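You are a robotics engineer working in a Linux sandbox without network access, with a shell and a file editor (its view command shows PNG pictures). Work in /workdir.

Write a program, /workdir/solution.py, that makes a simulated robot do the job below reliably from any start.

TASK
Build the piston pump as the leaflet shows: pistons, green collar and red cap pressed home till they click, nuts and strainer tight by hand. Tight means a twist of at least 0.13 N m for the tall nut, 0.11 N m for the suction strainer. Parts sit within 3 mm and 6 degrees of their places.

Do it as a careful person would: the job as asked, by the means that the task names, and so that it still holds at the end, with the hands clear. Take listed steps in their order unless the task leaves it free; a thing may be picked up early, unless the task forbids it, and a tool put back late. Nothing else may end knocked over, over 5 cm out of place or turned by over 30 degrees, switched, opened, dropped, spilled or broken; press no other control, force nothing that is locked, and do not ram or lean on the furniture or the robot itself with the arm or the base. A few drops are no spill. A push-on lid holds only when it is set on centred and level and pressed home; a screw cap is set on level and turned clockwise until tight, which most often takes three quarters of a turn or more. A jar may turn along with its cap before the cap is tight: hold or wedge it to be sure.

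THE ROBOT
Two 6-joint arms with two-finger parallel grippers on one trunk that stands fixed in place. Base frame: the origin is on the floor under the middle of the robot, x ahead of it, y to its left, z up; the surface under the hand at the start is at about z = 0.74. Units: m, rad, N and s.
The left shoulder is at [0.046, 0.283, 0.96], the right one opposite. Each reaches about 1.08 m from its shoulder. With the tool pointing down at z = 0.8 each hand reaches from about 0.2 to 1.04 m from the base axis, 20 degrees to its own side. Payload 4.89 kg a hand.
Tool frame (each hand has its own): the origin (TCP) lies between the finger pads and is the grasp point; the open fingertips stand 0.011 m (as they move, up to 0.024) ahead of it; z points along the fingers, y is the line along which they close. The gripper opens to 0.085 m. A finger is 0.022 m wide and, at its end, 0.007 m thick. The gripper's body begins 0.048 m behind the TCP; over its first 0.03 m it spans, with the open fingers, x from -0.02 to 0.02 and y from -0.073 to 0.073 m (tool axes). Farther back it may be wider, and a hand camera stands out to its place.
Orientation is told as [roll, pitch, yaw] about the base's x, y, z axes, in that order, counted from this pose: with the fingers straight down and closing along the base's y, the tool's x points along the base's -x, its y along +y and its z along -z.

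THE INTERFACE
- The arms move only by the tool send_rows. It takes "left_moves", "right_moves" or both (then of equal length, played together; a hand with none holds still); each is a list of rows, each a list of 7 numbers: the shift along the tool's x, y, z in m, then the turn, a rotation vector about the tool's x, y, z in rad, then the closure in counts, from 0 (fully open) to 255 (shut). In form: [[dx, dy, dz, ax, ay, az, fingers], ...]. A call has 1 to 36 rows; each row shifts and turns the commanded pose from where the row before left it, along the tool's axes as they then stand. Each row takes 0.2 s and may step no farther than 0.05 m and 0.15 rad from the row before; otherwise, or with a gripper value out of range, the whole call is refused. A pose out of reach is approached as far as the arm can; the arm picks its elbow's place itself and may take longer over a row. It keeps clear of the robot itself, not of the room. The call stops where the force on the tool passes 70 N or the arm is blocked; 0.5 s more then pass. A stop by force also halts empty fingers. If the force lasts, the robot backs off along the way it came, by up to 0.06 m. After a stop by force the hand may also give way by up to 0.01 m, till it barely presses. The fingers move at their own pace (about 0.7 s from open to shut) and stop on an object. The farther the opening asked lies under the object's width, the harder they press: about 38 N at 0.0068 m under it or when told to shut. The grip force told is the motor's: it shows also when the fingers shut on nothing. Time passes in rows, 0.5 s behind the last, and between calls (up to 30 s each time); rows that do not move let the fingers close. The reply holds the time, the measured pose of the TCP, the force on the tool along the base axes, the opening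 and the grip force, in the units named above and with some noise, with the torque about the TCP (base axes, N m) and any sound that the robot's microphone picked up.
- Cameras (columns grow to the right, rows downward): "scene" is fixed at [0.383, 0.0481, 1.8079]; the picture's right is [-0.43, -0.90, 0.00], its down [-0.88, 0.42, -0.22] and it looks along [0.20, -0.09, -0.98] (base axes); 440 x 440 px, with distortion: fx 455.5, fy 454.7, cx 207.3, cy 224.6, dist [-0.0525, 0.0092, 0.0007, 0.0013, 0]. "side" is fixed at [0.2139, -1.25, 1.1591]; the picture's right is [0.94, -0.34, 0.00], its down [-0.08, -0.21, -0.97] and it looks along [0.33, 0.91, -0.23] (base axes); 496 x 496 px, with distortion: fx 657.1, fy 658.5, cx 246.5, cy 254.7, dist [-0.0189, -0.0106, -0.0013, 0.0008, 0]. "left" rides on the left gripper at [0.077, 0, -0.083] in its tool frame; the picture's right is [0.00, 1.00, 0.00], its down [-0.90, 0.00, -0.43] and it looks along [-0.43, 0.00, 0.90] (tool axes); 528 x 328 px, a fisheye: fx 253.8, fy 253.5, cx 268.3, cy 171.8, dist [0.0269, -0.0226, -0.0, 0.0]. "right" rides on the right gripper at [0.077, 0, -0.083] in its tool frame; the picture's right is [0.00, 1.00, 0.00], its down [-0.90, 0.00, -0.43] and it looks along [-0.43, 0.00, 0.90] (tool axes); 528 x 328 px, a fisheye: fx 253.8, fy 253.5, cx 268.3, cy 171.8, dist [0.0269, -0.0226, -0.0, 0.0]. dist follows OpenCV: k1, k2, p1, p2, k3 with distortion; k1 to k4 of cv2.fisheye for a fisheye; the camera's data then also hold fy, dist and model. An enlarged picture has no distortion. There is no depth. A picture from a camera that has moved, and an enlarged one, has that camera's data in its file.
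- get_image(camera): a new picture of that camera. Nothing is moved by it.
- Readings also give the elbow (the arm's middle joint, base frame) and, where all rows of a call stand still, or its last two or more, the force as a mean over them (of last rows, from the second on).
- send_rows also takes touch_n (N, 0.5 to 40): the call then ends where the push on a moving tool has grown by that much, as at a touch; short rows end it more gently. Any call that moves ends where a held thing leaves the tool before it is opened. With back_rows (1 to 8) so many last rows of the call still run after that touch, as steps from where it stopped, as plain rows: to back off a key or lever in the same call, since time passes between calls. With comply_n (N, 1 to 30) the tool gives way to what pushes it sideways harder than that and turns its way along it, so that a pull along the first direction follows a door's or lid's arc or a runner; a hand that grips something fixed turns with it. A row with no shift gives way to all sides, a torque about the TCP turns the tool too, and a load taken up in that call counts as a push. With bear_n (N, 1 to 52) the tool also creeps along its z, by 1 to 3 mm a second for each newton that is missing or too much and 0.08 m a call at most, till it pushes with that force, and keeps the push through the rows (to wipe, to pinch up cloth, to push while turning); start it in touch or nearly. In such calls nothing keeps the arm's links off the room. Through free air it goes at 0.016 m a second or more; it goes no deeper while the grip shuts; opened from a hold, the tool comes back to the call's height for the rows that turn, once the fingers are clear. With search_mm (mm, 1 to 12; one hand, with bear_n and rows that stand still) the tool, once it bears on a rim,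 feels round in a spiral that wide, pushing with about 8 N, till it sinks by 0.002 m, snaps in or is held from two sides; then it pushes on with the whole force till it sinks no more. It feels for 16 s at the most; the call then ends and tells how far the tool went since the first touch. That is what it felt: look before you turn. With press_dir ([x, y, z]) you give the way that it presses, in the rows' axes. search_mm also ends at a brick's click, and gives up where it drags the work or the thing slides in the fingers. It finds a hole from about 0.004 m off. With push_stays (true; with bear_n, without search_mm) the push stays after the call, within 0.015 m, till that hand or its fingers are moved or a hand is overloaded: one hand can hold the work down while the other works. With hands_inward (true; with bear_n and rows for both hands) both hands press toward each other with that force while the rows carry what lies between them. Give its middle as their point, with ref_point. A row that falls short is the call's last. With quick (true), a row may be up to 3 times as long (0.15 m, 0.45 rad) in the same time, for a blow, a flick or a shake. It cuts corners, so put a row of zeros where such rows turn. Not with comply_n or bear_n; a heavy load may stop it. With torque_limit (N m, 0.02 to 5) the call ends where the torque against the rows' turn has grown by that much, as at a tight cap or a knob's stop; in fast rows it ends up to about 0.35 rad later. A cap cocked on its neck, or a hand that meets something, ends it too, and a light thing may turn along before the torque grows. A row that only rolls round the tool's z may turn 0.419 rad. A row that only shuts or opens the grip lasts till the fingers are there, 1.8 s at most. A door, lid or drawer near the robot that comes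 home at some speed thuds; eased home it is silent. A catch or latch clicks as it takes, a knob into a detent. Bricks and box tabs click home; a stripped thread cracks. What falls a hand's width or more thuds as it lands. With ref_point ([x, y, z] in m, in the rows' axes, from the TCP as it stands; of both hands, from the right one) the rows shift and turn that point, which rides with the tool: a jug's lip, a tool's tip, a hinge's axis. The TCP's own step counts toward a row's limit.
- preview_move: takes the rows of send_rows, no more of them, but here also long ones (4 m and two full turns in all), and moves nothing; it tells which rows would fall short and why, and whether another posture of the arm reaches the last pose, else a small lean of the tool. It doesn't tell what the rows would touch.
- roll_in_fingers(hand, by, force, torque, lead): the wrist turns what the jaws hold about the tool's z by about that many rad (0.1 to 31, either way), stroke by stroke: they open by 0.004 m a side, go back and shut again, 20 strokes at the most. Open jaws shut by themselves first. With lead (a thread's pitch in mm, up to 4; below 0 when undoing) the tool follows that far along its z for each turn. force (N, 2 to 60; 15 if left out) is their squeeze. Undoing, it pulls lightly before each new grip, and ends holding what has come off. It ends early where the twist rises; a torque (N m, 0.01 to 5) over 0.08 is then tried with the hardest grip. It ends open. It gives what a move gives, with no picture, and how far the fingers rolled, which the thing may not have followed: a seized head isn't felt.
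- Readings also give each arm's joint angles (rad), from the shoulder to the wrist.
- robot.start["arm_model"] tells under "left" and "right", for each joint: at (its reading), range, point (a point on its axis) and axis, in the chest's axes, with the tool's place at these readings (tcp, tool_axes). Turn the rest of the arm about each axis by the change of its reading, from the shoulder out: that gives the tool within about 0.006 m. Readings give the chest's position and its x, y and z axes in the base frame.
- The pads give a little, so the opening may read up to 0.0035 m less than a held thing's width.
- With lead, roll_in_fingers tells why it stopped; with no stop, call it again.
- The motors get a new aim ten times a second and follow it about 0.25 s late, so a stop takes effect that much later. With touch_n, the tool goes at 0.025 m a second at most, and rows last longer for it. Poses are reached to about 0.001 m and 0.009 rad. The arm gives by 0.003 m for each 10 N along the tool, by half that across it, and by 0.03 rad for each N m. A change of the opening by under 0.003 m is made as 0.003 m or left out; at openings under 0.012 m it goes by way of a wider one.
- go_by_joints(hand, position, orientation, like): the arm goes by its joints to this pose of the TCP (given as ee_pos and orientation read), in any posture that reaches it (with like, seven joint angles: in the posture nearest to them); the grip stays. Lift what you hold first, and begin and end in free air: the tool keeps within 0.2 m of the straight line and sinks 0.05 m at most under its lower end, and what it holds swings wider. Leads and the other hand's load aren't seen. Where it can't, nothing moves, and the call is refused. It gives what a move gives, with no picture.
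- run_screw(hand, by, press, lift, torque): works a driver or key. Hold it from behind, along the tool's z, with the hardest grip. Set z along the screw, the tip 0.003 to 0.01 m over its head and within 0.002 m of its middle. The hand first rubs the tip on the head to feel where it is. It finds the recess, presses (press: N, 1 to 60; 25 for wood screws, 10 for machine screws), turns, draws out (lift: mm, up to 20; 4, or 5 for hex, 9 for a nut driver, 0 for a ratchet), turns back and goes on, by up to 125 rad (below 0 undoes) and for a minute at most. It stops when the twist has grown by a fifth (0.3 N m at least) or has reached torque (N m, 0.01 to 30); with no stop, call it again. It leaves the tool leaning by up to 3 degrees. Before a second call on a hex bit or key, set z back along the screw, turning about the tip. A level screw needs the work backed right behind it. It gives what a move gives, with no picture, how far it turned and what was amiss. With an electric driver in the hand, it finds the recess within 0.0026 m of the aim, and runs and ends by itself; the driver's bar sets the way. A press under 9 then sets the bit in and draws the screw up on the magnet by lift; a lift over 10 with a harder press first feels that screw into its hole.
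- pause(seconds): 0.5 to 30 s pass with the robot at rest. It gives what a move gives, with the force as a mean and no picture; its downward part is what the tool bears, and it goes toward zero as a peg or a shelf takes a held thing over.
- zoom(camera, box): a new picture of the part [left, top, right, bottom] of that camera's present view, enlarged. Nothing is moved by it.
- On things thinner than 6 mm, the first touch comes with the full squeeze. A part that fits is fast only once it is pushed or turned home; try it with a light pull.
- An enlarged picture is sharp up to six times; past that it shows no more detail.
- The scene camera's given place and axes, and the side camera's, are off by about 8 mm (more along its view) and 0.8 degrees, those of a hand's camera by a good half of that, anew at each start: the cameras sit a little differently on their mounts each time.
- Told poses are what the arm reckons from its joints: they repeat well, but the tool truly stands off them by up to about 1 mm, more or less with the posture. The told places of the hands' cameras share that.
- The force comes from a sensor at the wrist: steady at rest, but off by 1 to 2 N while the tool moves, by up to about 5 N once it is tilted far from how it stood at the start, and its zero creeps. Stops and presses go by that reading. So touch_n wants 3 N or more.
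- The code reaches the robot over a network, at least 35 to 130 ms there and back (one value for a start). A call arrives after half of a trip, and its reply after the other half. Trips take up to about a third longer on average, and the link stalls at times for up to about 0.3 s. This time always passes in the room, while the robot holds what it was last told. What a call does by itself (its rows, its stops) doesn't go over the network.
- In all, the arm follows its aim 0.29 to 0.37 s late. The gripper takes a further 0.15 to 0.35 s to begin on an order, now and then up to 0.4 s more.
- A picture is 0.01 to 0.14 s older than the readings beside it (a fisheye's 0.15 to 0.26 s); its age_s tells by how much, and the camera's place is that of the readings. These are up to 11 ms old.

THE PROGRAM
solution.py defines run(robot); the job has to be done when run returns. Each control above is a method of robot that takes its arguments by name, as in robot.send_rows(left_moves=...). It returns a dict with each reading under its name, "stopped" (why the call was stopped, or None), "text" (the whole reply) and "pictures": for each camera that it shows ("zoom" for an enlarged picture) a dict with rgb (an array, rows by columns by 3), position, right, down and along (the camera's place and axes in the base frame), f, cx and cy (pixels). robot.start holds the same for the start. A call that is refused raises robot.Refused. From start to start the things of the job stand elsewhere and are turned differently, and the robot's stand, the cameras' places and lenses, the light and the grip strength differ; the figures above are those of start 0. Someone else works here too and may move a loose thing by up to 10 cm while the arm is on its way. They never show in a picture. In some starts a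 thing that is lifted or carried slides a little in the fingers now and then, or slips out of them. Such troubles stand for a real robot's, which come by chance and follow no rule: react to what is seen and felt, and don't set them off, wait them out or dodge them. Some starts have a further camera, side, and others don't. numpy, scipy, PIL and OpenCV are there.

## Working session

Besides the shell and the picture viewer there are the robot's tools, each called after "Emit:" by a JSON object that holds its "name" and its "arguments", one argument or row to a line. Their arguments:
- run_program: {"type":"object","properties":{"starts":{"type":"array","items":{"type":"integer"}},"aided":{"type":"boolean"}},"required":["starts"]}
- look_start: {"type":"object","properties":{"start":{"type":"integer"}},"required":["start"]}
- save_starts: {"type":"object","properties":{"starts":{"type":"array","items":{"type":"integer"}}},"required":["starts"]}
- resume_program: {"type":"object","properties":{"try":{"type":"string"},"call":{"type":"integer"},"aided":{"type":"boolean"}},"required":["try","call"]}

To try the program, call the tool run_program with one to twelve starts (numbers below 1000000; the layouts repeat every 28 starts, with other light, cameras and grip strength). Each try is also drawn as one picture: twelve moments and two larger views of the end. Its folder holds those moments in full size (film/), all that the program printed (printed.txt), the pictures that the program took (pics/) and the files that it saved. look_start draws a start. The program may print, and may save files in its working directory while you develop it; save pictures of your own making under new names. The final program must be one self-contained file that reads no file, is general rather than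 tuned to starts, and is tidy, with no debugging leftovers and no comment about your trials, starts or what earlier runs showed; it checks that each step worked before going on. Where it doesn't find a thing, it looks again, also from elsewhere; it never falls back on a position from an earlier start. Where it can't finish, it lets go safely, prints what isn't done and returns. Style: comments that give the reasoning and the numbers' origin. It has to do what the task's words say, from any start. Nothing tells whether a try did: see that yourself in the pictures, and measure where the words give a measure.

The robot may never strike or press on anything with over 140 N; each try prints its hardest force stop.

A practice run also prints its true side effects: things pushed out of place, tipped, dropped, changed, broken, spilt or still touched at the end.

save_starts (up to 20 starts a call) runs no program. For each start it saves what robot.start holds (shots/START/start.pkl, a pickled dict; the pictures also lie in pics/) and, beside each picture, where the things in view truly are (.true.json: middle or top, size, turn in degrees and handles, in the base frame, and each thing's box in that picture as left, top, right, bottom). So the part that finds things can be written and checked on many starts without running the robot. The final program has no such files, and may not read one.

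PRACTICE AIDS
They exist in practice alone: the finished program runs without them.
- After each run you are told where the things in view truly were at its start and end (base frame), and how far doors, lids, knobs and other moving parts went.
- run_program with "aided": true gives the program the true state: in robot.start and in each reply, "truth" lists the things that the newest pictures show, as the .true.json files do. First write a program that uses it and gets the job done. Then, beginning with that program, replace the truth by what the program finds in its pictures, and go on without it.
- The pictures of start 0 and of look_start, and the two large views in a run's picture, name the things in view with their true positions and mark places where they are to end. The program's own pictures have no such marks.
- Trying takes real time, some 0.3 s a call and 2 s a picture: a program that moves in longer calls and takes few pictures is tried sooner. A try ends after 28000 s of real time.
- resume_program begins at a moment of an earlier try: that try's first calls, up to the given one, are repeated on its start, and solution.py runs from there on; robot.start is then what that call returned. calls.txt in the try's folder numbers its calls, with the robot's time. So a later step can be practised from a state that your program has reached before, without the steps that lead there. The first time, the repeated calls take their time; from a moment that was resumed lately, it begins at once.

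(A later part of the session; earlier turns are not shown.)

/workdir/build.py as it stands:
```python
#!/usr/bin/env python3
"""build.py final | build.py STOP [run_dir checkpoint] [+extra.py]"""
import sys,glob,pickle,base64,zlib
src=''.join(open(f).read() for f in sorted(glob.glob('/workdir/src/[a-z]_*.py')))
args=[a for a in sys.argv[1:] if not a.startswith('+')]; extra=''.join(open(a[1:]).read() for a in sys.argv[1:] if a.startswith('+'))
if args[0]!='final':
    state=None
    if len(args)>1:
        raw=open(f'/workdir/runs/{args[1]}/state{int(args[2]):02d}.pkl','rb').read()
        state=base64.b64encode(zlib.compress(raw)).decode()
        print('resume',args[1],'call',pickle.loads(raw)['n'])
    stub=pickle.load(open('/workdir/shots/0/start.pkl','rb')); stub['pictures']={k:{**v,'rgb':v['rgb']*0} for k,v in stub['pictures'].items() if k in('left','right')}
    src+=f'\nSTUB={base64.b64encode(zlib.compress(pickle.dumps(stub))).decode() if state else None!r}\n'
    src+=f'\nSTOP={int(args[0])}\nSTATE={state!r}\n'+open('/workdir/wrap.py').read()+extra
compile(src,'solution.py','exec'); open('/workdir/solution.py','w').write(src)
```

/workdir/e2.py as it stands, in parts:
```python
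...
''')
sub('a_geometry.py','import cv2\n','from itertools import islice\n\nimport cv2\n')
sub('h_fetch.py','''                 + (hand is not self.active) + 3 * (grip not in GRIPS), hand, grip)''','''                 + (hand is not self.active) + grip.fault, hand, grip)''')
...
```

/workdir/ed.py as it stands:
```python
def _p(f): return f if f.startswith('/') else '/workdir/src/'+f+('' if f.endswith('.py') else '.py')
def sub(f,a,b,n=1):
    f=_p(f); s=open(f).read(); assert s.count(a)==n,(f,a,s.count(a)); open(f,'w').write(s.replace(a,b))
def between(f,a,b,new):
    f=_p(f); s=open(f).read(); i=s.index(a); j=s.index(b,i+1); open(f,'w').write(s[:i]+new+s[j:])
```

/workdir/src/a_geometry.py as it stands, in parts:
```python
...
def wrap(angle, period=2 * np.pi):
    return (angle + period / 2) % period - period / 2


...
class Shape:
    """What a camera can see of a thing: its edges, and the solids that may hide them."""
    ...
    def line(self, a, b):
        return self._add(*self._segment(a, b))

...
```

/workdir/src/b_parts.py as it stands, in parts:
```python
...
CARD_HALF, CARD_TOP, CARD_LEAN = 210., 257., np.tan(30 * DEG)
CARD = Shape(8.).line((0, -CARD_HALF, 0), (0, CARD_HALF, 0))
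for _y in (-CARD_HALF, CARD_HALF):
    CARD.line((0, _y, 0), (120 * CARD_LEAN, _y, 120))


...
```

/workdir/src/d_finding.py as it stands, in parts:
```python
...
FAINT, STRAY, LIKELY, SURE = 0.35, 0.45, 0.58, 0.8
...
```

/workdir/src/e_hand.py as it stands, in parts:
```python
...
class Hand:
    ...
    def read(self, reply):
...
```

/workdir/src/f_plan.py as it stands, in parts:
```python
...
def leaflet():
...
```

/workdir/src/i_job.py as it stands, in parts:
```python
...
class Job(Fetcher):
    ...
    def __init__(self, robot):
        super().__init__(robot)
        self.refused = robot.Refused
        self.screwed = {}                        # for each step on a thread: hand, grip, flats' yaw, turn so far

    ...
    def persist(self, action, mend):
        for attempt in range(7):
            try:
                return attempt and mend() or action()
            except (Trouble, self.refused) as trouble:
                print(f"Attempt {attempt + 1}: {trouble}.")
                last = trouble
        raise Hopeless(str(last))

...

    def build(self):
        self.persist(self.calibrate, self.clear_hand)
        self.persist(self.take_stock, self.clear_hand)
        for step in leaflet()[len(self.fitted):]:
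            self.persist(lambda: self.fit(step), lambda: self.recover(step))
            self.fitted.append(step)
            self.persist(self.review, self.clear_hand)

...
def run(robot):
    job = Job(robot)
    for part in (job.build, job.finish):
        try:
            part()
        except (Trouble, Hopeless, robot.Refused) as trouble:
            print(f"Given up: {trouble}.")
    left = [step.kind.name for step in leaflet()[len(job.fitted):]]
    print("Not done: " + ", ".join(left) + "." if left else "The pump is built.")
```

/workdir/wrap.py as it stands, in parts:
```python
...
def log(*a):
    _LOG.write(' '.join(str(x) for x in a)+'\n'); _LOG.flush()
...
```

```bash
cd /workdir && cat src/c_vision.py src/d_finding.py
```

```text
# --------------------------------------------------------------------------------------- vision

def camera_of(picture):
    frame = pose(np.array(picture["position"]) * 1000)
    frame[:3, :3] = Rotation.from_matrix(np.array([picture["right"], picture["down"], picture["along"]]).T).as_matrix()
    return frame


class View:
    """An enlarged (so undistorted) picture of a hand camera."""

    def __init__(self, picture, hand_pose, opening, mount_error, white, housing):
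        self.rgb = picture["rgb"].astype(np.float32)
        self.smooth = cv2.GaussianBlur(self.rgb, (0, 0), 0.8)
        self.f, self.centre = picture["f"], np.array([picture["cx"], picture["cy"]])
        self.told = camera_of(picture)
        self.hand_pose, self.white, self.housing = hand_pose, white, housing
        self.fingers = [(finger_shape(opening), hand_pose)]
        self.fields = {}
        self.correct(mount_error)

    def correct(self, mount_error):
        self.camera = self.told @ mount_error
        self.eye = origin(self.camera)

    def project(self, points):
        q = (points - self.eye) @ self.camera[:3, :3]
        return self.centre + self.f * q[..., :2] / np.maximum(q[..., 2:], 1)

    def project_edges(self, points, tangents):
        """The edges' pixels and their normals in the picture."""
        pixels = self.project(points)
        along = self.project(points + 0.1 * tangents) - pixels
        return pixels, np.c_[along[:, 1], -along[:, 0]] / np.linalg.norm(along, axis=1)[:, None]

    def holds(self, points, margin=4):
        pixels = self.project(points)
        return ((pixels > margin) & (pixels < np.array(self.rgb.shape[1::-1]) - 1 - margin)).all(axis=-1)

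    def on_level(self, pixels, z):
        """The points at height z that these pixels show."""
        rays = np.append((pixels - self.centre) / self.f, np.ones_like(pixels[..., :1]), axis=-1) @ self.camera[:3, :3].T
        return self.eye + rays * (z - self.eye[2]) / rays[..., 2:]

    def pixel_size(self, point):
        return length(point - self.eye) / self.f

    @property
    def scale(self):
        """The size of a pixel on the bench, in the picture's middle."""
        return self.pixel_size(self.on_level(np.array(self.rgb.shape[1::-1]) / 2, self.housing[2, 3]))

    def colours(self, points):
        """White-balanced colours at these points; NaN outside the picture."""
        pixels = self.project(points).astype(np.float32).reshape(-1, points.shape[-2], 2)
        found = cv2.remap(self.smooth, pixels, None, cv2.INTER_LINEAR, borderValue=(np.nan,) * 3)
        return found.reshape(points.shape) / self.white

    def tint(self, colours):
        """1 where the picture has one of these colours, else 0."""
        if "names" not in self.fields:
            self.fields["names"] = colour_names(self.smooth / self.white)
        if colours not in self.fields:
            self.fields[colours] = np.isin(self.fields["names"], colours.split()).astype(np.float32)
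        return self.fields[colours]

    def sample(self, field, points, shifts):
        """A field's values at the points: one row for each of the shifts that they are moved by."""
        base = ((points - self.eye) @ self.camera[:3, :3]).astype(np.float32)
        moves = (shifts @ self.camera[:3, :3]).astype(np.float32)
        f, cx, cy, rows = *np.float32([self.f, *self.centre]), []
        for first in range(0, len(moves), 4000):
            x, y, z = (moves[first:first + 4000, k, None] + base[:, k] for k in range(3))
            rows.append(cv2.remap(field, x / z * f + cx, y / z * f + cy, cv2.INTER_LINEAR).reshape(len(x), -1))
        return np.vstack(rows)

    def painted(self, frame, patches, shifts=np.zeros((1, 3))):
        """For each shift, the share of a part's telling points that have their colour."""
        return np.min([self.sample(self.tint(colours), apply(frame, points), shifts).mean(axis=1) for points, colours in patches], axis=0)

    def field(self, blur):
        """Edge direction at each pixel as (cos, sin) of twice its angle, of length 1 at a clear edge and
        0 in smooth shading. It depends neither on the brightness nor on which side is the brighter."""
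        blur = max(round(blur * 4) / 4, 0.5)
        if blur not in self.fields:
            image = cv2.GaussianBlur(self.rgb, (0, 0), max(0.7, 0.6 * blur))
            gx, gy = (cv2.Sobel(image, cv2.CV_32F, *d, scale=1 / 8) for d in ((1, 0), (0, 1)))
            xx, yy, xy = ((a * b).sum(axis=2) for a, b in ((gx, gx), (gy, gy), (gx, gy)))
            faint = (8 / max(1.3, blur)) ** 2            # a step of some 15 grey levels counts half
            field = np.dstack([xx - yy, 2 * xy]) / (xx + yy + faint)[..., None]
            self.fields[blur] = cv2.GaussianBlur(field, (0, 0), 0.4 * blur)
        return self.fields[blur]

    def edges_near(self, points, tangents, reach):
        """For each model edge, the picture's clearest edge within reach pixels across it: its pixel, the
        normal, and a weight that is 0 where there is none."""
        pixels, normals = self.project_edges(points, tangents)
        steps = span(reach + 1, 0.5)
        across = pixels[:, None] + normals[:, None] * steps[:, None]
        along = normals[:, None, ::-1] * [-1, 1]
        profile = sum(cv2.remap(self.smooth, (across + k * along).astype(np.float32), None, cv2.INTER_CUBIC,
                                borderMode=cv2.BORDER_REPLICATE) for k in (-1, 0, 1)) / 3
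        slope = np.linalg.norm(profile[:, 2:] - profile[:, :-2], axis=2)
        before, peak, after, steps = slope[:, :-2], slope[:, 1:-1], slope[:, 2:], steps[2:-2]
        merit = np.where((peak >= before) & (peak > after), np.sqrt(peak) * np.exp(-(steps / reach) ** 2), 0)
        best = np.arange(len(points)), merit.argmax(axis=1)
        a, b, c = before[best], peak[best], after[best]
        offset = steps[best[1]] + np.clip(0.25 * (a - c) / np.minimum(a - 2 * b + c, -1e-6), -0.25, 0.25)
        return pixels + normals * offset[:, None], normals, (merit[best] > 0) * np.clip((b - 3) / 12, 0, 1)


def edge_scores(view, shape, frame, shifts, step, others=(), most=120):
    """How well the picture shows the shape at a frame, moved by each of the shifts (step apart): 1 if it shows
    every edge. Also returns how many of the shape's points can be seen."""
    points, tangents = shape.seen(frame, view, others)
    if len(points) < 12:
        return np.zeros(len(shifts)), 0
    some = np.linspace(0, len(points) - 1, min(most, len(points))).astype(int)
    placed = apply(frame, points[some])
    _, n = view.project_edges(placed, tangents[some] @ frame[:3, :3].T)
    wanted = np.c_[n[:, 0] ** 2 - n[:, 1] ** 2, 2 * n[:, 0] * n[:, 1]].astype(np.float32).ravel()
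    return view.sample(view.field(step / view.pixel_size(origin(frame))), placed, shifts) @ wanted / len(some), len(points)


def scan(view, shape, frames, shifts, step, others=(), patches=(), most=120):
    """For each frame the (score, pose) of the best shift, best first; the patches' colours count too."""
    results = []
    for frame in frames:
        scores, _ = edge_scores(view, shape, frame, shifts, step, others, most)
        if patches:
            scores *= np.minimum(view.painted(frame, patches, shifts) / 0.7, 1)
        results.append((float(scores.max()), shifted(frame, shifts[scores.argmax()])))
    return sorted(results, key=lambda result: -result[0])


def agreement(view, shape, frame, others=()):
    """The score and the count of points for this one pose."""
    scores, count = edge_scores(view, shape, frame, np.zeros((1, 3)), 1.5 * view.pixel_size(origin(frame)), others)
    return float(scores[0]), count


def adjust(views, shape, place, leeway, reaches, others=()):
    """Least squares on the edges. place(x, view) gives the shape's pose for the unknowns x (and may
    correct the view); leeway is how far each unknown is expected from 0, in its own unit. Returns x and
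    the share of the model's edges that the pictures show within a pixel."""
    leeway = np.maximum(leeway, 1e-5)
    x = np.zeros(len(leeway))
    for reach in reaches:
        matches = []
        for view in views:
            frame = place(x, view)
            points, tangents = shape.seen(frame, view, others)
            if len(points):
                matches.append((view, points, *view.edges_near(apply(frame, points), tangents @ frame[:3, :3].T, reach)))
        if not matches:
            return x, 0.

        def misfit(trial):
            return np.concatenate([((view.project(apply(place(trial, view), points)) - pixels) * normals).sum(axis=1)
                                   for view, points, pixels, normals, _ in matches])
        clear = np.concatenate([match[4] for match in matches])
        error = misfit(x)
        slopes = np.array([misfit(x + 1e-3 * unit) - error for unit in np.diag(leeway)]).T / 1e-3
        step = np.zeros(len(x))
        for _ in range(6):
            weight = clear / (1 + ((error + slopes @ step) / (0.35 * reach)) ** 2) ** 2
            # Neighbouring edge points err together, so that about 25 of them count as one measurement.
            normal = slopes.T @ (slopes * weight[:, None]) + 25 * np.eye(len(x))
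            step = -np.linalg.solve(normal, slopes.T @ (weight * error) + 25 * x / leeway)
        x = x + step * leeway
    return x, float(np.mean((np.abs(misfit(x)) < 1) & (clear > 0.15)))


def refine(view, shape, frame, leeway, pivot=(0, 0, 0), others=()):
    """Fits one thing in one view. leeway is for shifts along and turns about the base's axes; the turns
    are about the pivot, a point of the thing. Returns the share of edges found, and the pose."""
    about = pose(apply(frame, pivot))
    rest = inverse(about) @ frame
    start = float(np.clip(0.7 / view.pixel_size(origin(frame)), 2, 5))
    x, share = adjust([view], shape, lambda x, _: about @ nudge(x) @ rest, leeway,
                      (start, start, (start + 2) / 2, 2, 2, 2), others)
    return share, about @ nudge(x) @ rest


# ------------------------------------------------------------------------------- finding things

# Hues as (log red/green, log green/blue), with the housing's deck taken as white.
HUES = {"grey": (0, 0), "red": (1.4, 0.05), "orange": (0.55, 0.57), "brass": (0.15, 0.5), "green": (-0.85, 0.6),
        "mat": (-0.45, 0.12), "blue": (-0.45, -0.45)}
COLOURS = np.array([*HUES, "dark"])
# Of a fit's quality: true ones reach 0.7 to 0.98, chance ones about 0.5; a faint one is worth a closer look.
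FAINT, STRAY, LIKELY, SURE = 0.35, 0.45, 0.58, 0.8


def colour_names(colours):
    logs = np.log(np.nan_to_num(colours) + 0.04)
    hues = logs[..., :2] - logs[..., 1:]
    nearest = np.argmin([((hues - hue) ** 2).sum(axis=-1) for hue in HUES.values()], axis=0)
    return COLOURS[np.where((nearest == 0) & (colours[..., 1] < 0.5), -1, nearest)]


class Thing:
    """A part that has been seen. It rests on a surface so high over the bench, or is a stray (level None) that
    lies on other things; rack is what holds it, if any."""

    def __init__(self, kind, frame, quality=1., level=0., rack=None):
        if kind.reversible and tilt_of(frame) > 110 * DEG:
            frame = frame @ upside_down(kind.height)[0]
        self.kind, self.frame, self.quality, self.level, self.rack = kind, frame, quality, level, rack

    @property
    def middle(self):
        return apply(self.frame, self.kind.middle)

    @property
    def outline(self):
        return apply(self.frame, self.kind.look(self.frame).shape.points)

    @property
    def askew(self):
        return self.kind.quarter_turns(self.frame) > 0.15

    def overlaps(self, other):
        if (self.kind is TRAY) != (other.kind is TRAY):
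            return False
        for rack, part in ((self, other), (other, self)):
            if rack.kind is RACK and part.kind is not RACK:
                x, y, _ = apply(inverse(rack.frame), part.middle)
                return -22 < x < 10 and abs(y) < 70
        return length((self.middle - other.middle)[:2]) < 0.75 * (self.kind.radius + other.kind.radius)


def judge(views, kind, frame, share, others=()):
    """The weight of a fit among its rivals, and the Thing. All attitudes are weighed by the part's fullest
    model; of two with the same outline, the one that also accounts for a hole weighs more."""
    def shown(shape):
        scores, counts = np.array([agreement(view, shape, frame, others) for view in views]).T
        return scores @ counts / max(counts.sum(), 1), counts.sum()
    look, (score, count) = kind.look(frame), shown(kind.side.shape)
    quality = (share + shown(look.shape)[0]) / 2 / look.clarity
    return (score - FAINT * kind.side.clarity) * np.sqrt(count), Thing(kind, frame, quality)


def weightiest(fits):
    return max(fits, key=lambda fit: fit[0], default=(0, None))[1]


def fits_of(view, kind, results, leeway, others=()):
    """Refines the results of a scan, and judges those that look like the part."""
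    fits = []
    for score, frame in results:
        look = kind.look(frame)
        if score > 0.25 * look.clarity:
            share, frame = refine(view, look.shape, frame, leeway, pivot=kind.middle, others=others)
            if view.painted(frame, look.patches) >= 0.5 and view.holds(apply(frame, kind.shape.points), 0).mean() > 0.9:
                fits.append(judge([view], kind, frame, share, others))
    return fits


def locate(view, kind, near, level, reach, fallen=True, others=()):
    """The best match for a part that rests within reach of a point, on a surface so high; or None."""
    spot = np.r_[near[:2], view.housing[2, 3] + level]
    fine = max(1.5 * view.pixel_size(spot), 0.4)
    step, fits = max(fine, 1., kind.radius / 30), []
    for rest, period in kind.rests + kind.falls * fallen:
        rest, look = shifted(rest, -apply(rest, kind.middle) * [1, 1, 0]), kind.look(rest)
        pace = np.clip(2.2 * step / np.linalg.norm(apply(rest, look.shape.points)[:, :2], axis=1).max(), 4 * DEG, 20 * DEG)
        turns = np.arange(-period / 2, period / 2, pace) if period else [0]
        results = scan(view, look.shape, [pose(spot, turn) @ rest for turn in turns], grid(reach, step), step, others, look.patches)
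        # Coarse steps may leave the best on the next of its rings, or its holes beside the true ones.
        about = pose(apply(results[0][1], kind.middle))
        turned = [about @ pose(yaw=turn) @ inverse(about) @ results[0][1] for turn in span(pace / 2 * (period > 0), pace / 6)]
        results = results[:4] + scan(view, look.shape, turned, grid(2, fine), fine, others, look.patches)[:1]
        leans = 0 < tilt_of(rest) < 60 * DEG     # on something, at no set angle
        fits += fits_of(view, kind, results, [2, 2, 1, 0.15, 0.15, 0.3] if leans else [2, 2, 0.3, 0, 0, 0.2 * (period > 0)], others)
    thing = weightiest(fits)
    return thing and Thing(kind, thing.frame, thing.quality, level)


def attitudes(kind):
    """All the ways in which a part may be turned about its middle, so close that its edges move by 6 mm at most."""
    step = min(6 / np.linalg.norm(kind.shape.points - kind.middle, axis=1).max(), 18 * DEG)
    steepest = 30 if kind is RING else 105 if kind.reversible else 181
    spins = np.arange(0, kind.period, 90 * DEG if kind is CAMSHAFT else step) if kind.period else [0]
    return [pose(yaw=turn, pitch=tilt) @ pose(yaw=spin) @ pose(-kind.middle) for tilt in np.arange(0, steepest * DEG, step)
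            for turn in np.linspace(0, 2 * np.pi, int(2 * np.pi * np.sin(tilt) / step) + 1, endpoint=False) for spin in spins]


def stray(views, kind, low, high, others):
    """The best match in several views for a part in any attitude whose middle is near the line from low to high."""
    def best_shifts(frames, shifts, step, others=()):
        results = []
        for frame in frames:
            shape = kind.look(frame).shape
            scores, counts = zip(*[edge_scores(view, shape, frame, shifts, step, others, 70) for view in views])
            weights = (np.array(counts) @ np.array(scores) / max(sum(counts), 1) - 0.15) * np.sqrt(sum(counts))
            results.append((weights.max(), shifted(frame, shifts[weights.argmax()])))
        return [frame for _, frame in sorted(results, key=lambda result: -result[0])]
    line = np.linspace(low, high, int(length(high - low) / 3)) - (low + high) / 2
    shifts = (line[:, None] + grid(7 + kind.radius / 4, 2)).reshape(-1, 3)
    rough = best_shifts([shifted(frame, (low + high) / 2) for frame in attitudes(kind)], shifts, 2)
    close = np.vstack([grid(2, 1) + UP * z for z in span(3, 1.5)])
    fits = []
    for frame in best_shifts(rough[:200], close, 1.2, others)[:25]:
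        about = frame @ pose(kind.middle)

        def place(x, _=None):
            return about @ nudge(x) @ pose(-kind.middle)
        leeway = [2, 2, 2, 0.2, 0.2, 0.2 * (kind.period > 0)]
        x, share = adjust(views, kind.look(frame).shape, place, leeway, (7, 6, 5, 4, 3, 2, 2), others)
        buried = np.mean(sum(shape.contains(apply(inverse(where) @ place(x), 0.7 * kind.shape.points + 0.3 * kind.middle))
                             for shape, where in others) > 0)
        if buried < 0.15:
            fits.append(judge(views, kind, place(x), share, others))
    thing = weightiest(fits)
    return thing and Thing(kind, thing.frame, thing.quality, None)


def slid(view, kind, held):
    """The pose of a part in the hand, if it is seen to have slid down the pads or swung between them since it
    was held so; else None. One picture tells little along its line of sight, so no other shift is looked for."""
    hand, middle = view.hand_pose, apply(held, kind.middle)
    play = grid(1.2, 0.6) @ hand[:3, :3].T
    swung = [hand @ pose(middle, pitch=pitch) @ pose(-middle) @ held for pitch in span(21 * DEG, 3 * DEG)]
    down = np.array([(x, y, -z) for x in span(0.5, 0.5) for y in span(1.2, 0.6) for z in np.arange(0, 12, 0.7)])
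    kept, moved = scan(view, kind.shape, [hand @ held], play, 0.7), scan(view, kind.shape, swung, down @ hand[:3, :3].T, 0.7)
    # By chance the wider search gains up to 0.05; a slide of 3 mm costs the old pose 0.13 or more.
    return inverse(hand) @ moved[0][1] if moved[0][0] > max(kept[0][0] + 0.12, 0.45) else None


def blobs(view, mask, level):
    """The patches of a mask that lie wholly in the picture: (mask, middle pixel, half size in mm, area)."""
    mask = cv2.morphologyEx(mask.astype(np.uint8), cv2.MORPH_OPEN, np.ones((2, 2)))
    count, labels, stats, _ = cv2.connectedComponentsWithStats(cv2.morphologyEx(mask, cv2.MORPH_CLOSE, np.ones((3, 3))))
    for label, (left, top, width, height, area) in enumerate(stats[1:], 1):
        centre = np.array([left + (width - 1) / 2, top + (height - 1) / 2])
        scale = view.pixel_size(view.on_level(centre, level))
        if area * scale ** 2 > 40 and min(left, top, mask.shape[1] - left - width, mask.shape[0] - top - height) > 0:
            yield labels == label, centre, max(width, height) * scale / 2, area * scale ** 2


def covered(view, things):
    """The mask of these things, each given by points on it."""
    mask = np.zeros(view.rgb.shape[:2], np.uint8)
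    for points in things:
        cv2.fillConvexPoly(mask, cv2.convexHull(view.project(points).round().astype(np.int32)), 1)
    return mask


def arrivals(view, before, kind, known):
    """The pixels where a picture shows something of this part's size that an earlier one from the same place
    did not, apart from the known things; the largest first."""
    pixels = np.dstack(np.indices(view.rgb.shape[:2])[::-1]).astype(float)
    pixels = before.project(view.on_level(pixels, view.housing[2, 3] + DECK / 2)).astype(np.float32)
    old, box = cv2.remap(before.smooth, pixels, None, cv2.INTER_LINEAR, borderMode=cv2.BORDER_REPLICATE), np.ones((3, 3))
    old *= np.median((view.smooth + 1) / (old + 1), axis=(0, 1))  # the exposure differs
    # An edge may have moved by a pixel; grain and soft shadows change less than this.
    new = (np.maximum(view.smooth - cv2.dilate(old, box), cv2.erode(old, box) - view.smooth) > 10 + 0.07 * old).any(axis=2)
    new &= (view.tint("blue mat") == 0) & (cv2.dilate(covered(view, known), np.ones((5, 5))) == 0)
    patches = blobs(view, cv2.morphologyEx(np.uint8(new), cv2.MORPH_CLOSE, np.ones((7, 7))), view.housing[2, 3])
    return [centre for _, centre, _, area in sorted(patches, key=lambda patch: -patch[3]) if area > 0.6 * kind.radius ** 2]


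def things_in(view, kinds, known, fallen):
    """The matches for these kinds of parts in a picture, apart from the known things."""
    bench, blue, mask = view.housing[2, 3], view.tint("blue"), np.uint8(view.tint("blue mat") == 0)
    # No part is 60 mm wide both ways. What is, is the leaflet or the bench beyond the mat, which a part may touch.
    size = 2 * int(30 / view.scale) + 1
    taken = cv2.morphologyEx(mask, cv2.MORPH_OPEN, np.ones((size, size)))
    mask[cv2.dilate(taken | covered(view, known), np.ones((3, 3))) > 0] = 0
    found = []
    for blob, centre, size, area in blobs(view, mask, bench):
        around = cv2.dilate(blob.astype(np.uint8), np.ones((9, 9))).astype(bool) & ~blob
        level = TRAY_TOP * (blue[around].mean() > 0.6)
        for kind in sorted([kind for kind in kinds if kind not in (RACK, TRAY)], key=lambda kind: abs(size - kind.radius)):
            amount = area * view.tint(kind.colours)[blob].mean()
            if 0.6 * kind.radius < size < 110 and amount > 0.4 * kind.radius ** 2:
                spot = view.on_level(centre, bench + level + 0.6 * kind.height)
                found.append(locate(view, kind, spot, level, max(size - kind.radius, 0) + 7, fallen))
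                if found[-1] and found[-1].quality > SURE and size < 1.4 * kind.radius:
                    break                        # this part is all there is to the patch
    for _, centre, size, area in blobs(view, blue, bench):
        kind = RACK if area < 12000 else TRAY                     # they cover some 6000 and 23000 square mm
        if kind in kinds and 50 < size < 130:
            found.append(locate(view, kind, view.on_level(centre, bench + 15), 0, 20))
    return [thing for thing in found if thing]


def free_mat(view):
    """Points on the bench, 3 mm or so apart, that have 25 mm of bare mat on all sides."""
    size = 2 * int(25 / view.scale) + 1
    mask = cv2.medianBlur(view.tint("mat").astype(np.uint8), 7)   # scratches and specks don't count
    rows, columns = np.nonzero(cv2.erode(mask, np.ones((size, size)), borderValue=0)[::4, ::4])
    return view.on_level(4. * np.c_[columns, rows], view.housing[2, 3])


def distinct(things):
    """Of things that claim the same place, the one that fits best."""
    kept = []
    for thing in sorted(things, key=lambda thing: -thing.quality):
        if not any(thing.overlaps(other) for other in kept):
            kept.append(thing)
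    return kept


def find_housing(view, bench):
    """Its rim first, then its turn. None if it is not in the picture."""
    rim = Shape(4.).circle(70.5, DECK).circle(22, DECK).circle(11.15, SEAT - 0.7).drum([(71, 15), (71, DECK - 1)], bore=21, outline=False)
    middle = view.on_level(np.array(view.rgb.shape[1::-1]) / 2, bench)
    score, frame = scan(view, rim, [pose(middle)], grid(300, 2.5), 2.5)[0]
    turned = scan(view, HOUSING, [frame @ pose(yaw=yaw) for yaw in span(np.pi, 4 * DEG)], grid(6, 2), 2, most=300)
    return turned[0][1] if score > 0.5 and turned[0][0] > 0.35 else None


def find_leaflet(view, near):
    """By its foot, with paper behind it and mat before it. None if it is not in the picture."""
    row = np.array([(0, y, 0) for y in span(CARD_HALF - 10, 20)])
    patches = [(row + (15 * CARD_LEAN, 0, 15), "grey dark"), (row - (12, 0, 0), "mat")]
    results = scan(view, CARD, [pose(near, turn) for turn in span(24 * DEG, 2 * DEG)], grid(170, 5), 5, patches=patches)
    return results[0][1] if results[0][0] > FAINT else None


def calibrate(views, housing):
    """The error of a camera's mount and the housing's pose, such that all views of it agree; with the
    share of its edges that they then show."""
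    def place(x, view):
        view.correct(nudge(x[:6]))
        return shifted(housing, x[6:9]) @ pose(yaw=x[9])

    def misfit(x):
        return np.concatenate([(view.project(apply(place(x * leeway, view), marks)) - pixels).ravel()
                               for view, pixels in zip(views, seen)] + [3 * x])
    marks, seen, leeway = HOUSING.points[::10], [], np.array([5, 5, 8, 0.01, 0.01, 0.01, 20, 20, 20, 0.05])
    for view in views:                           # each view by itself gives a first answer
        frames = [shifted(housing, UP * dz) @ pose(yaw=yaw) for dz in span(15, 3) for yaw in span(3 * DEG, 1.5 * DEG)]
        frame = scan(view, HOUSING, frames, grid(24, 1.5), 1.5, most=250)[0][1]
        seen.append(view.project(apply(refine(view, HOUSING, frame, [3, 3, 3, 0.02, 0.02, 0.02])[1], marks)))
    first = least_squares(misfit, np.zeros(10), loss="soft_l1").x * leeway
    x, share = adjust(views, HOUSING, lambda x, view: place(first + x, view), leeway, (3, 2, 2, 2))
    return nudge((first + x)[:6]), place(first + x, views[0]), share
```

```bash
cd /workdir && python3 - <<'EOF'
from ed import sub, between
sub('a_geometry','''CARD = Shape(8.).line((0, -CARD_HALF, 0), (0, CARD_HALF, 0))
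for _y in (-CARD_HALF, CARD_HALF):
    CARD.line((0, _y, 0), (120 * CARD_LEAN, _y, 120))
''','''CARD = card_shape()
''') if 'for _y in' in open('src/a_geometry.py').read() else None
EOF
grep -n "CARD" src/*.py | head; grep -n "fitted" wrap.py | cut -c1-200
```

```text
src/b_parts.py:34:CARD_HALF, CARD_TOP, CARD_LEAN = 210., 257., np.tan(30 * DEG)
src/b_parts.py:35:CARD = Shape(8.).line((0, -CARD_HALF, 0), (0, CARD_HALF, 0))
src/b_parts.py:36:for _y in (-CARD_HALF, CARD_HALF):
src/b_parts.py:37:    CARD.line((0, _y, 0), (120 * CARD_LEAN, _y, 120))
src/d_finding.py:234:    row = np.array([(0, y, 0) for y in span(CARD_HALF - 10, 20)])
src/d_finding.py:235:    patches = [(row + (15 * CARD_LEAN, 0, 15), "grey dark"), (row - (12, 0, 0), "mat")]
src/d_finding.py:236:    results = scan(view, CARD, [pose(near, turn) for turn in span(24 * DEG, 2 * DEG)], grid(170, 5), 5, patches=patches)
src/g_cell.py:60:            hits |= (x > z * CARD_LEAN - 6) & (np.abs(y) < CARD_HALF + 5) & (z < CARD_TOP + 5)
src/g_cell.py:172:        return (x < 5 or abs(y) > CARD_HALF) and self.misses(kind, point) < 2
40:    pickle.dump(dict(pic=pic,hand=s.pose,opening=s.opening,mount=s.mount_error,white=s.white,housing=s.housing,side=s.side,fitted=len(_JOB[0].fitted)),open(f'fits/{v.n:04d}.pkl','wb'))
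82:    st=dict(hands=[{k:v for k,v in h.__dict__.items() if k!='robot'} for h in j.hands],fitted=len(j.fitted),
83:            rest={k:v for k,v in j.__dict__.items() if k not in('hands','fitted','refused')})
85:    pickle.dump(dict(n=_N[0],blob=b.getvalue()),open(f'state{len(j.fitted):02d}.pkl','wb')); log(f'==== checkpoint {len(j.fitted)} call {_N[0]} real {time.time()-_T0:.0f}s')
93:    _init(j,robot); robot.job=j; _JOB[0]=j; j.fitted=_Fitted()
95:        st=pickle.loads(zlib.decompress(base64.b64decode(STATE))); _N[0]=st["n"]; st=_U(io.BytesIO(st['blob'])).load(); log('==== checkpoint',st['fitted'],'resumed')
96:        j.fitted=_Fitted(leaflet()[:st['fitted']]); j.__dict__.update(st['rest'])
112:    _print('fitted',len(_JOB[0].fitted),'calls',_N[0],'real',round(time.time()-_T0))
```

```bash
cd /workdir && cp -r src bak/src_g && python3 - <<'EOF'
from ed import sub, between
sub('b_parts','''CARD = Shape(8.).line((0, -CARD_HALF, 0), (0, CARD_HALF, 0))
for _y in (-CARD_HALF, CARD_HALF):
    CARD.line((0, _y, 0), (120 * CARD_LEAN, _y, 120))
''','''CARD = (Shape(8.).line((0, -CARD_HALF, 0), (0, CARD_HALF, 0))
        .line((0, -CARD_HALF, 0), (120 * CARD_LEAN, -CARD_HALF, 120)).line((0, CARD_HALF, 0), (120 * CARD_LEAN, CARD_HALF, 120)))
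''')
sub('i_job','''        self.refused = robot.Refused
''','''        # Besides a step that fails and a call that is refused: a fit that breaks down on a poor picture.
        self.mishaps = Trouble, robot.Refused, ValueError, cv2.error
        self.steps = leaflet()
''')
sub('i_job','except (Trouble, self.refused) as trouble:','except self.mishaps as trouble:')
sub('i_job','''        for step in leaflet()[len(self.fitted):]:
''','''        for step in self.steps_left():
''')
sub('i_job','''    def build(self):
''','''    def steps_left(self):
        return [step for step in self.steps if step not in self.fitted]

    def build(self):
''')
sub('i_job','except (Trouble, Hopeless, robot.Refused) as trouble:','except (Hopeless, *job.mishaps) as trouble:')
sub('i_job','leaflet()[len(job.fitted):]]','job.steps_left()]')
sub('/workdir/wrap.py',"('hands','fitted','refused')","('hands','fitted','mishaps')")
open('wrap.py','a').write('''
_persist=Job.persist
def _p(j,action,mend):
    def w(f):
        def g():
            try: return f()
            except (ValueError,cv2.error): log('PRINT EXC',traceback.format_exc()); raise
        return g
    return _persist(j,w(action),w(mend))
Job.persist=_p
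''')
EOF
./build.py 20 && tail -32 src/i_job.py
```

```text
    def build(self):
        self.persist(self.calibrate, self.clear_hand)
        self.persist(self.take_stock, self.clear_hand)
        for step in self.steps_left():
            self.persist(lambda: self.fit(step), lambda: self.recover(step))
            self.fitted.append(step)
            self.persist(self.review, self.clear_hand)

    def finish(self):
        self.clear_hand()
        for hand in sorted(self.hands, key=lambda hand: hand is not self.active):
            self.rest(hand)


class Thread:
    """A part on its thread: the hand and grip that turn it, the yaw of its flats, how high over its place
    the hand held it when it caught, and how far it has been turned since."""

    def __init__(self, hand, grip, yaw, height, turned):
        self.hand, self.grip, self.yaw, self.height, self.turned = hand, grip, yaw, height, turned


def run(robot):
    job = Job(robot)
    for part in (job.build, job.finish):
        try:
            part()
        except (Hopeless, *job.mishaps) as trouble:
            print(f"Given up: {trouble}.")
    left = [step.kind.name for step in job.steps_left()]
    print("Not done: " + ", ".join(left) + "." if left else "The pump is built.")
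```

Emit:
{"name": "run_program", "arguments": {
  "starts": [40,46]
}}

```text
start 40: the program ran to its end; ended at 1402 s after 779 calls; force stops 0; side effects: none; picture: runs/030_start40/film.png
truly, at the start (base frame, m): main bearing middle [0.472, 0.132, 0.746], turned 180.0 degrees; camshaft middle [0.661, 0.059, 0.772], turned -30.0 degrees; cam bearing middle [0.497, 0.043, 0.747], turned 176.0 degrees; pump element middle [0.6, 0.025, 0.753], turned 144.0 degrees; transfer tube middle [0.515, -0.141, 0.755], turned -167.0 degrees; pump element middle [0.502, -0.016, 0.753], turned -172.0 degrees; transfer tube middle [0.476, -0.223, 0.755], turned 125.0 degrees; pump element middle [0.61, 0.184, 0.753], turned 156.0 degrees; transfer tube middle [0.762, -0.237, 0.755], turned -156.0 degrees; collector ring middle [0.751, -0.507, 0.755], turned -137.0 degrees; sprung piston middle [0.735, 0.166, 0.758], turned -90.0 degrees; tall nut middle [0.591, -0.292, 0.766], turned -88.0 degrees; sprung piston middle [0.735, 0.12, 0.758], turned -90.0 degrees; tall nut middle [0.685, -0.336, 0.762], turned -118.0 degrees; sprung piston middle [0.735, 0.074, 0.758], turned -90.0 degrees; tall nut middle [0.648, -0.353, 0.762], turned -98.0 degrees
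truly, at the end (base frame, m): main bearing middle [0.636, -0.115, 0.773], turned 151.0 degrees; camshaft middle [0.635, -0.117, 0.789], turned -94.0 degrees; cam bearing middle [0.635, -0.117, 0.788], turned 146.0 degrees; pump element middle [0.61, -0.159, 0.787], turned 54.0 degrees; transfer tube middle [0.614, -0.153, 0.808], turned 177.0 degrees; pump element middle [0.686, -0.115, 0.787], turned -174.0 degrees; transfer tube middle [0.613, -0.077, 0.808], turned 125.0 degrees; pump element middle [0.61, -0.071, 0.787], turned -51.0 degrees; transfer tube middle [0.679, -0.115, 0.808], turned -156.0 degrees; collector ring middle [0.636, -0.115, 0.829], turned -90.0 degrees; sprung piston middle [0.618, -0.146, 0.788], turned 149.0 degrees; tall nut middle [0.581, -0.126, 0.833], turned -6.0 degrees; sprung piston middle [0.617, -0.084, 0.788], turned 30.0 degrees; tall nut middle [0.663, -0.162, 0.833], turned 14.0 degrees; sprung piston middle [0.671, -0.114, 0.788], turned -91.0 degrees; tall nut middle [0.663, -0.067, 0.833], turned 28.0 degrees
The pump is built.
fitted 19 calls 779 real 1877

start 46: the program ran to its end; ended at 1420 s after 773 calls; force stops 0; side effects: none; picture: runs/030_start46/film.png
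truly, at the start (base frame, m): main bearing middle [0.528, -0.044, 0.746], turned 30.0 degrees; camshaft middle [0.808, 0.036, 0.772], turned -35.0 degrees; cam bearing middle [0.522, 0.33, 0.747], turned -54.0 degrees; pump element middle [0.647, 0.113, 0.753], turned -170.0 degrees; transfer tube middle [0.7, 0.089, 0.755], turned -36.0 degrees; pump element middle [0.533, 0.159, 0.753], turned -142.0 degrees; transfer tube middle [0.809, -0.042, 0.755], turned 56.0 degrees; pump element middle [0.662, 0.257, 0.753], turned -136.0 degrees; transfer tube middle [0.789, -0.155, 0.755], turned -25.0 degrees; collector ring middle [0.625, -0.484, 0.755], turned 154.0 degrees; sprung piston middle [0.785, 0.216, 0.758], turned -90.0 degrees; tall nut middle [0.694, -0.284, 0.762], turned -53.0 degrees; sprung piston middle [0.785, 0.17, 0.758], turned -90.0 degrees; tall nut middle [0.659, -0.266, 0.766], turned -87.0 degrees; sprung piston middle [0.785, 0.124, 0.758], turned -90.0 degrees; tall nut middle [0.677, -0.328, 0.762], turned -87.0 degrees
truly, at the end (base frame, m): main bearing middle [0.685, -0.065, 0.773], turned 16.0 degrees; camshaft middle [0.685, -0.067, 0.789], turned -87.0 degrees; cam bearing middle [0.685, -0.067, 0.788], turned -53.0 degrees; pump element middle [0.659, -0.02, 0.787], turned -57.0 degrees; transfer tube middle [0.729, -0.065, 0.808], turned -21.0 degrees; pump element middle [0.736, -0.065, 0.787], turned -171.0 degrees; transfer tube middle [0.663, -0.027, 0.808], turned 71.0 degrees; pump element middle [0.659, -0.109, 0.787], turned 69.0 degrees; transfer tube middle [0.663, -0.103, 0.808], turned -11.0 degrees; collector ring middle [0.685, -0.065, 0.829], turned -90.0 degrees; sprung piston middle [0.721, -0.065, 0.788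], turned -90.0 degrees; tall nut middle [0.712, -0.017, 0.833], turned 96.0 degrees; sprung piston middle [0.667, -0.033, 0.788], turned 31.0 degrees; tall nut middle [0.631, -0.076, 0.833], turned -61.0 degrees; sprung piston middle [0.667, -0.096, 0.788], turned 150.0 degrees; tall nut middle [0.712, -0.112, 0.833], turned 68.0 degrees
The pump is built.
fitted 19 calls 773 real 1898
```

```bash
cd /workdir; cat > sm.sh <<'EOF'
#!/bin/bash
for r in "$@"; do echo "== $r"; grep -E "PRINT|left the tool|SLID|STRAY|<tighten>|thud|crack" runs/$r/log.txt | sed 's/np.float64//g' | cut -c1-170; echo -n "tamp: "; grep "<tamp>" runs/$r/log.txt | sed -E "s/np.float64//g; s/.*\('([a-z]+) ?([a-z]*)', ([-0-9.]+), '(.*)'\)/\2\1:\3:\4/" | sed -E 's/:[^:]*snap[^:]*$/:S/' | tr '\n' ' '; echo; done
EOF
chmod +x sm.sh; ./sm.sh 030_start40 030_start46; grep -B14 "<tighten>" runs/030_start40/log.txt | grep -E "c=255|<tighten>" | sed -E 's/.*at\[(.*)\] err.*Tq\[(.*)\] w([0-9.]+) .*/\2 w\3/' | awk '{print $(NF-1), $NF}' | tr '\n' ';' | cut -c1-1500
```

```text
== 030_start40
   <tighten> ((1.13), (38.63))
   <tighten> ((0.72), (38.21))
   <tighten> ((0.62), (38.11))
   <tighten> ((0.02), (38.66))
   <tighten> ((0.03), (38.25))
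   <tighten> ((0.02), (38.14))
   <tighten> ((0.37), (18.87))
PRINT The pump is built.
tamp: bearingmain:-1.7: elementpump:-1.7: elementpump:-1.6: elementpump:-1.7: pistonsprung:-0.1:S pistonsprung:0.3:S pistonsprung:-0.3:S camshaft:-1.7: bearingcam:-1.5: collargreen:-0.1:S tubetransfer:-0.6: tubetransfer:-0.6: tubetransfer:-0.6: ringcollector:0.2: capred:-1.4:S 
== 030_start46
   <tighten> ((1.14), (38.64))
   <tighten> ((0.85), (38.36))
   <tighten> ((0.48), (37.97))
   <tighten> ((0.02), (38.67))
   <tighten> ((0.03), (38.38))
   <tighten> ((0.06), (38.03))
   <tighten> ((0.34), (18.82))
PRINT The pump is built.
tamp: bearingmain:-1.1: elementpump:-1.1: elementpump:-1.1: elementpump:-2.1: pistonsprung:-0.2:S pistonsprung:0.6:S pistonsprung:0.1:S camshaft:-2.1: bearingcam:-2.2: collargreen:-0.7:S tubetransfer:-1.0: tubetransfer:-1.0: tubetransfer:-0.1: ringcollector:0.1: capred:-0.6:S 
0.2 w17.2;0.13 w17.2;0.18 w17.2;0.22 w17.2;0.23 w17.2;0.21 w17.2;0.21 w17.2;0.2 w17.2;0.3 w17.2;0.27 w17.2;0.3 w17.6;0.36 w17.6;(np.float64(1.13), np.float64(38.63));0.14 w17.2;0.14 w17.2;0.16 w17.2;0.19 w17.2;0.2 w17.2;0.18 w17.2;0.21 w17.2;0.26 w17.2;0.29 w17.2;0.27 w17.2;0.23 w17.2;0.31 w17.2;(np.float64(0.72), np.float64(38.21));0.03 w16.8;-0.12 w17.2;0.14 w17.2;0.14 w17.2;0.18 w17.2;0.18 w17.2;0.19 w17.2;0.21 w17.2;0.24 w17.2;0.27 w17.2;0.28 w17.2;0.32 w17.2;(np.float64(0.62), np.float64(38.11));0.12 w17.2;0.43 w17.6;(np.float64(0.02), np.float64(38.66));0.05 w17.2;0.34 w17.6;(np.float64(0.03), np.float64(38.25));0.05 w17.2;0.3 w17.2;(np.float64(0.02), np.float64(38.14));-0.02 w33.5;0.11 w33.5;0.1 w33.5;0.13 w33.5;0.14 w33.5;0.16 w33.5;0.16 w33.5;0.19 w33.5;0.18 w33.5;0.19 w33.5;0.16 w33.5;0.42 w33.5;(np.float64(0.37), np.float64(18.87));
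```

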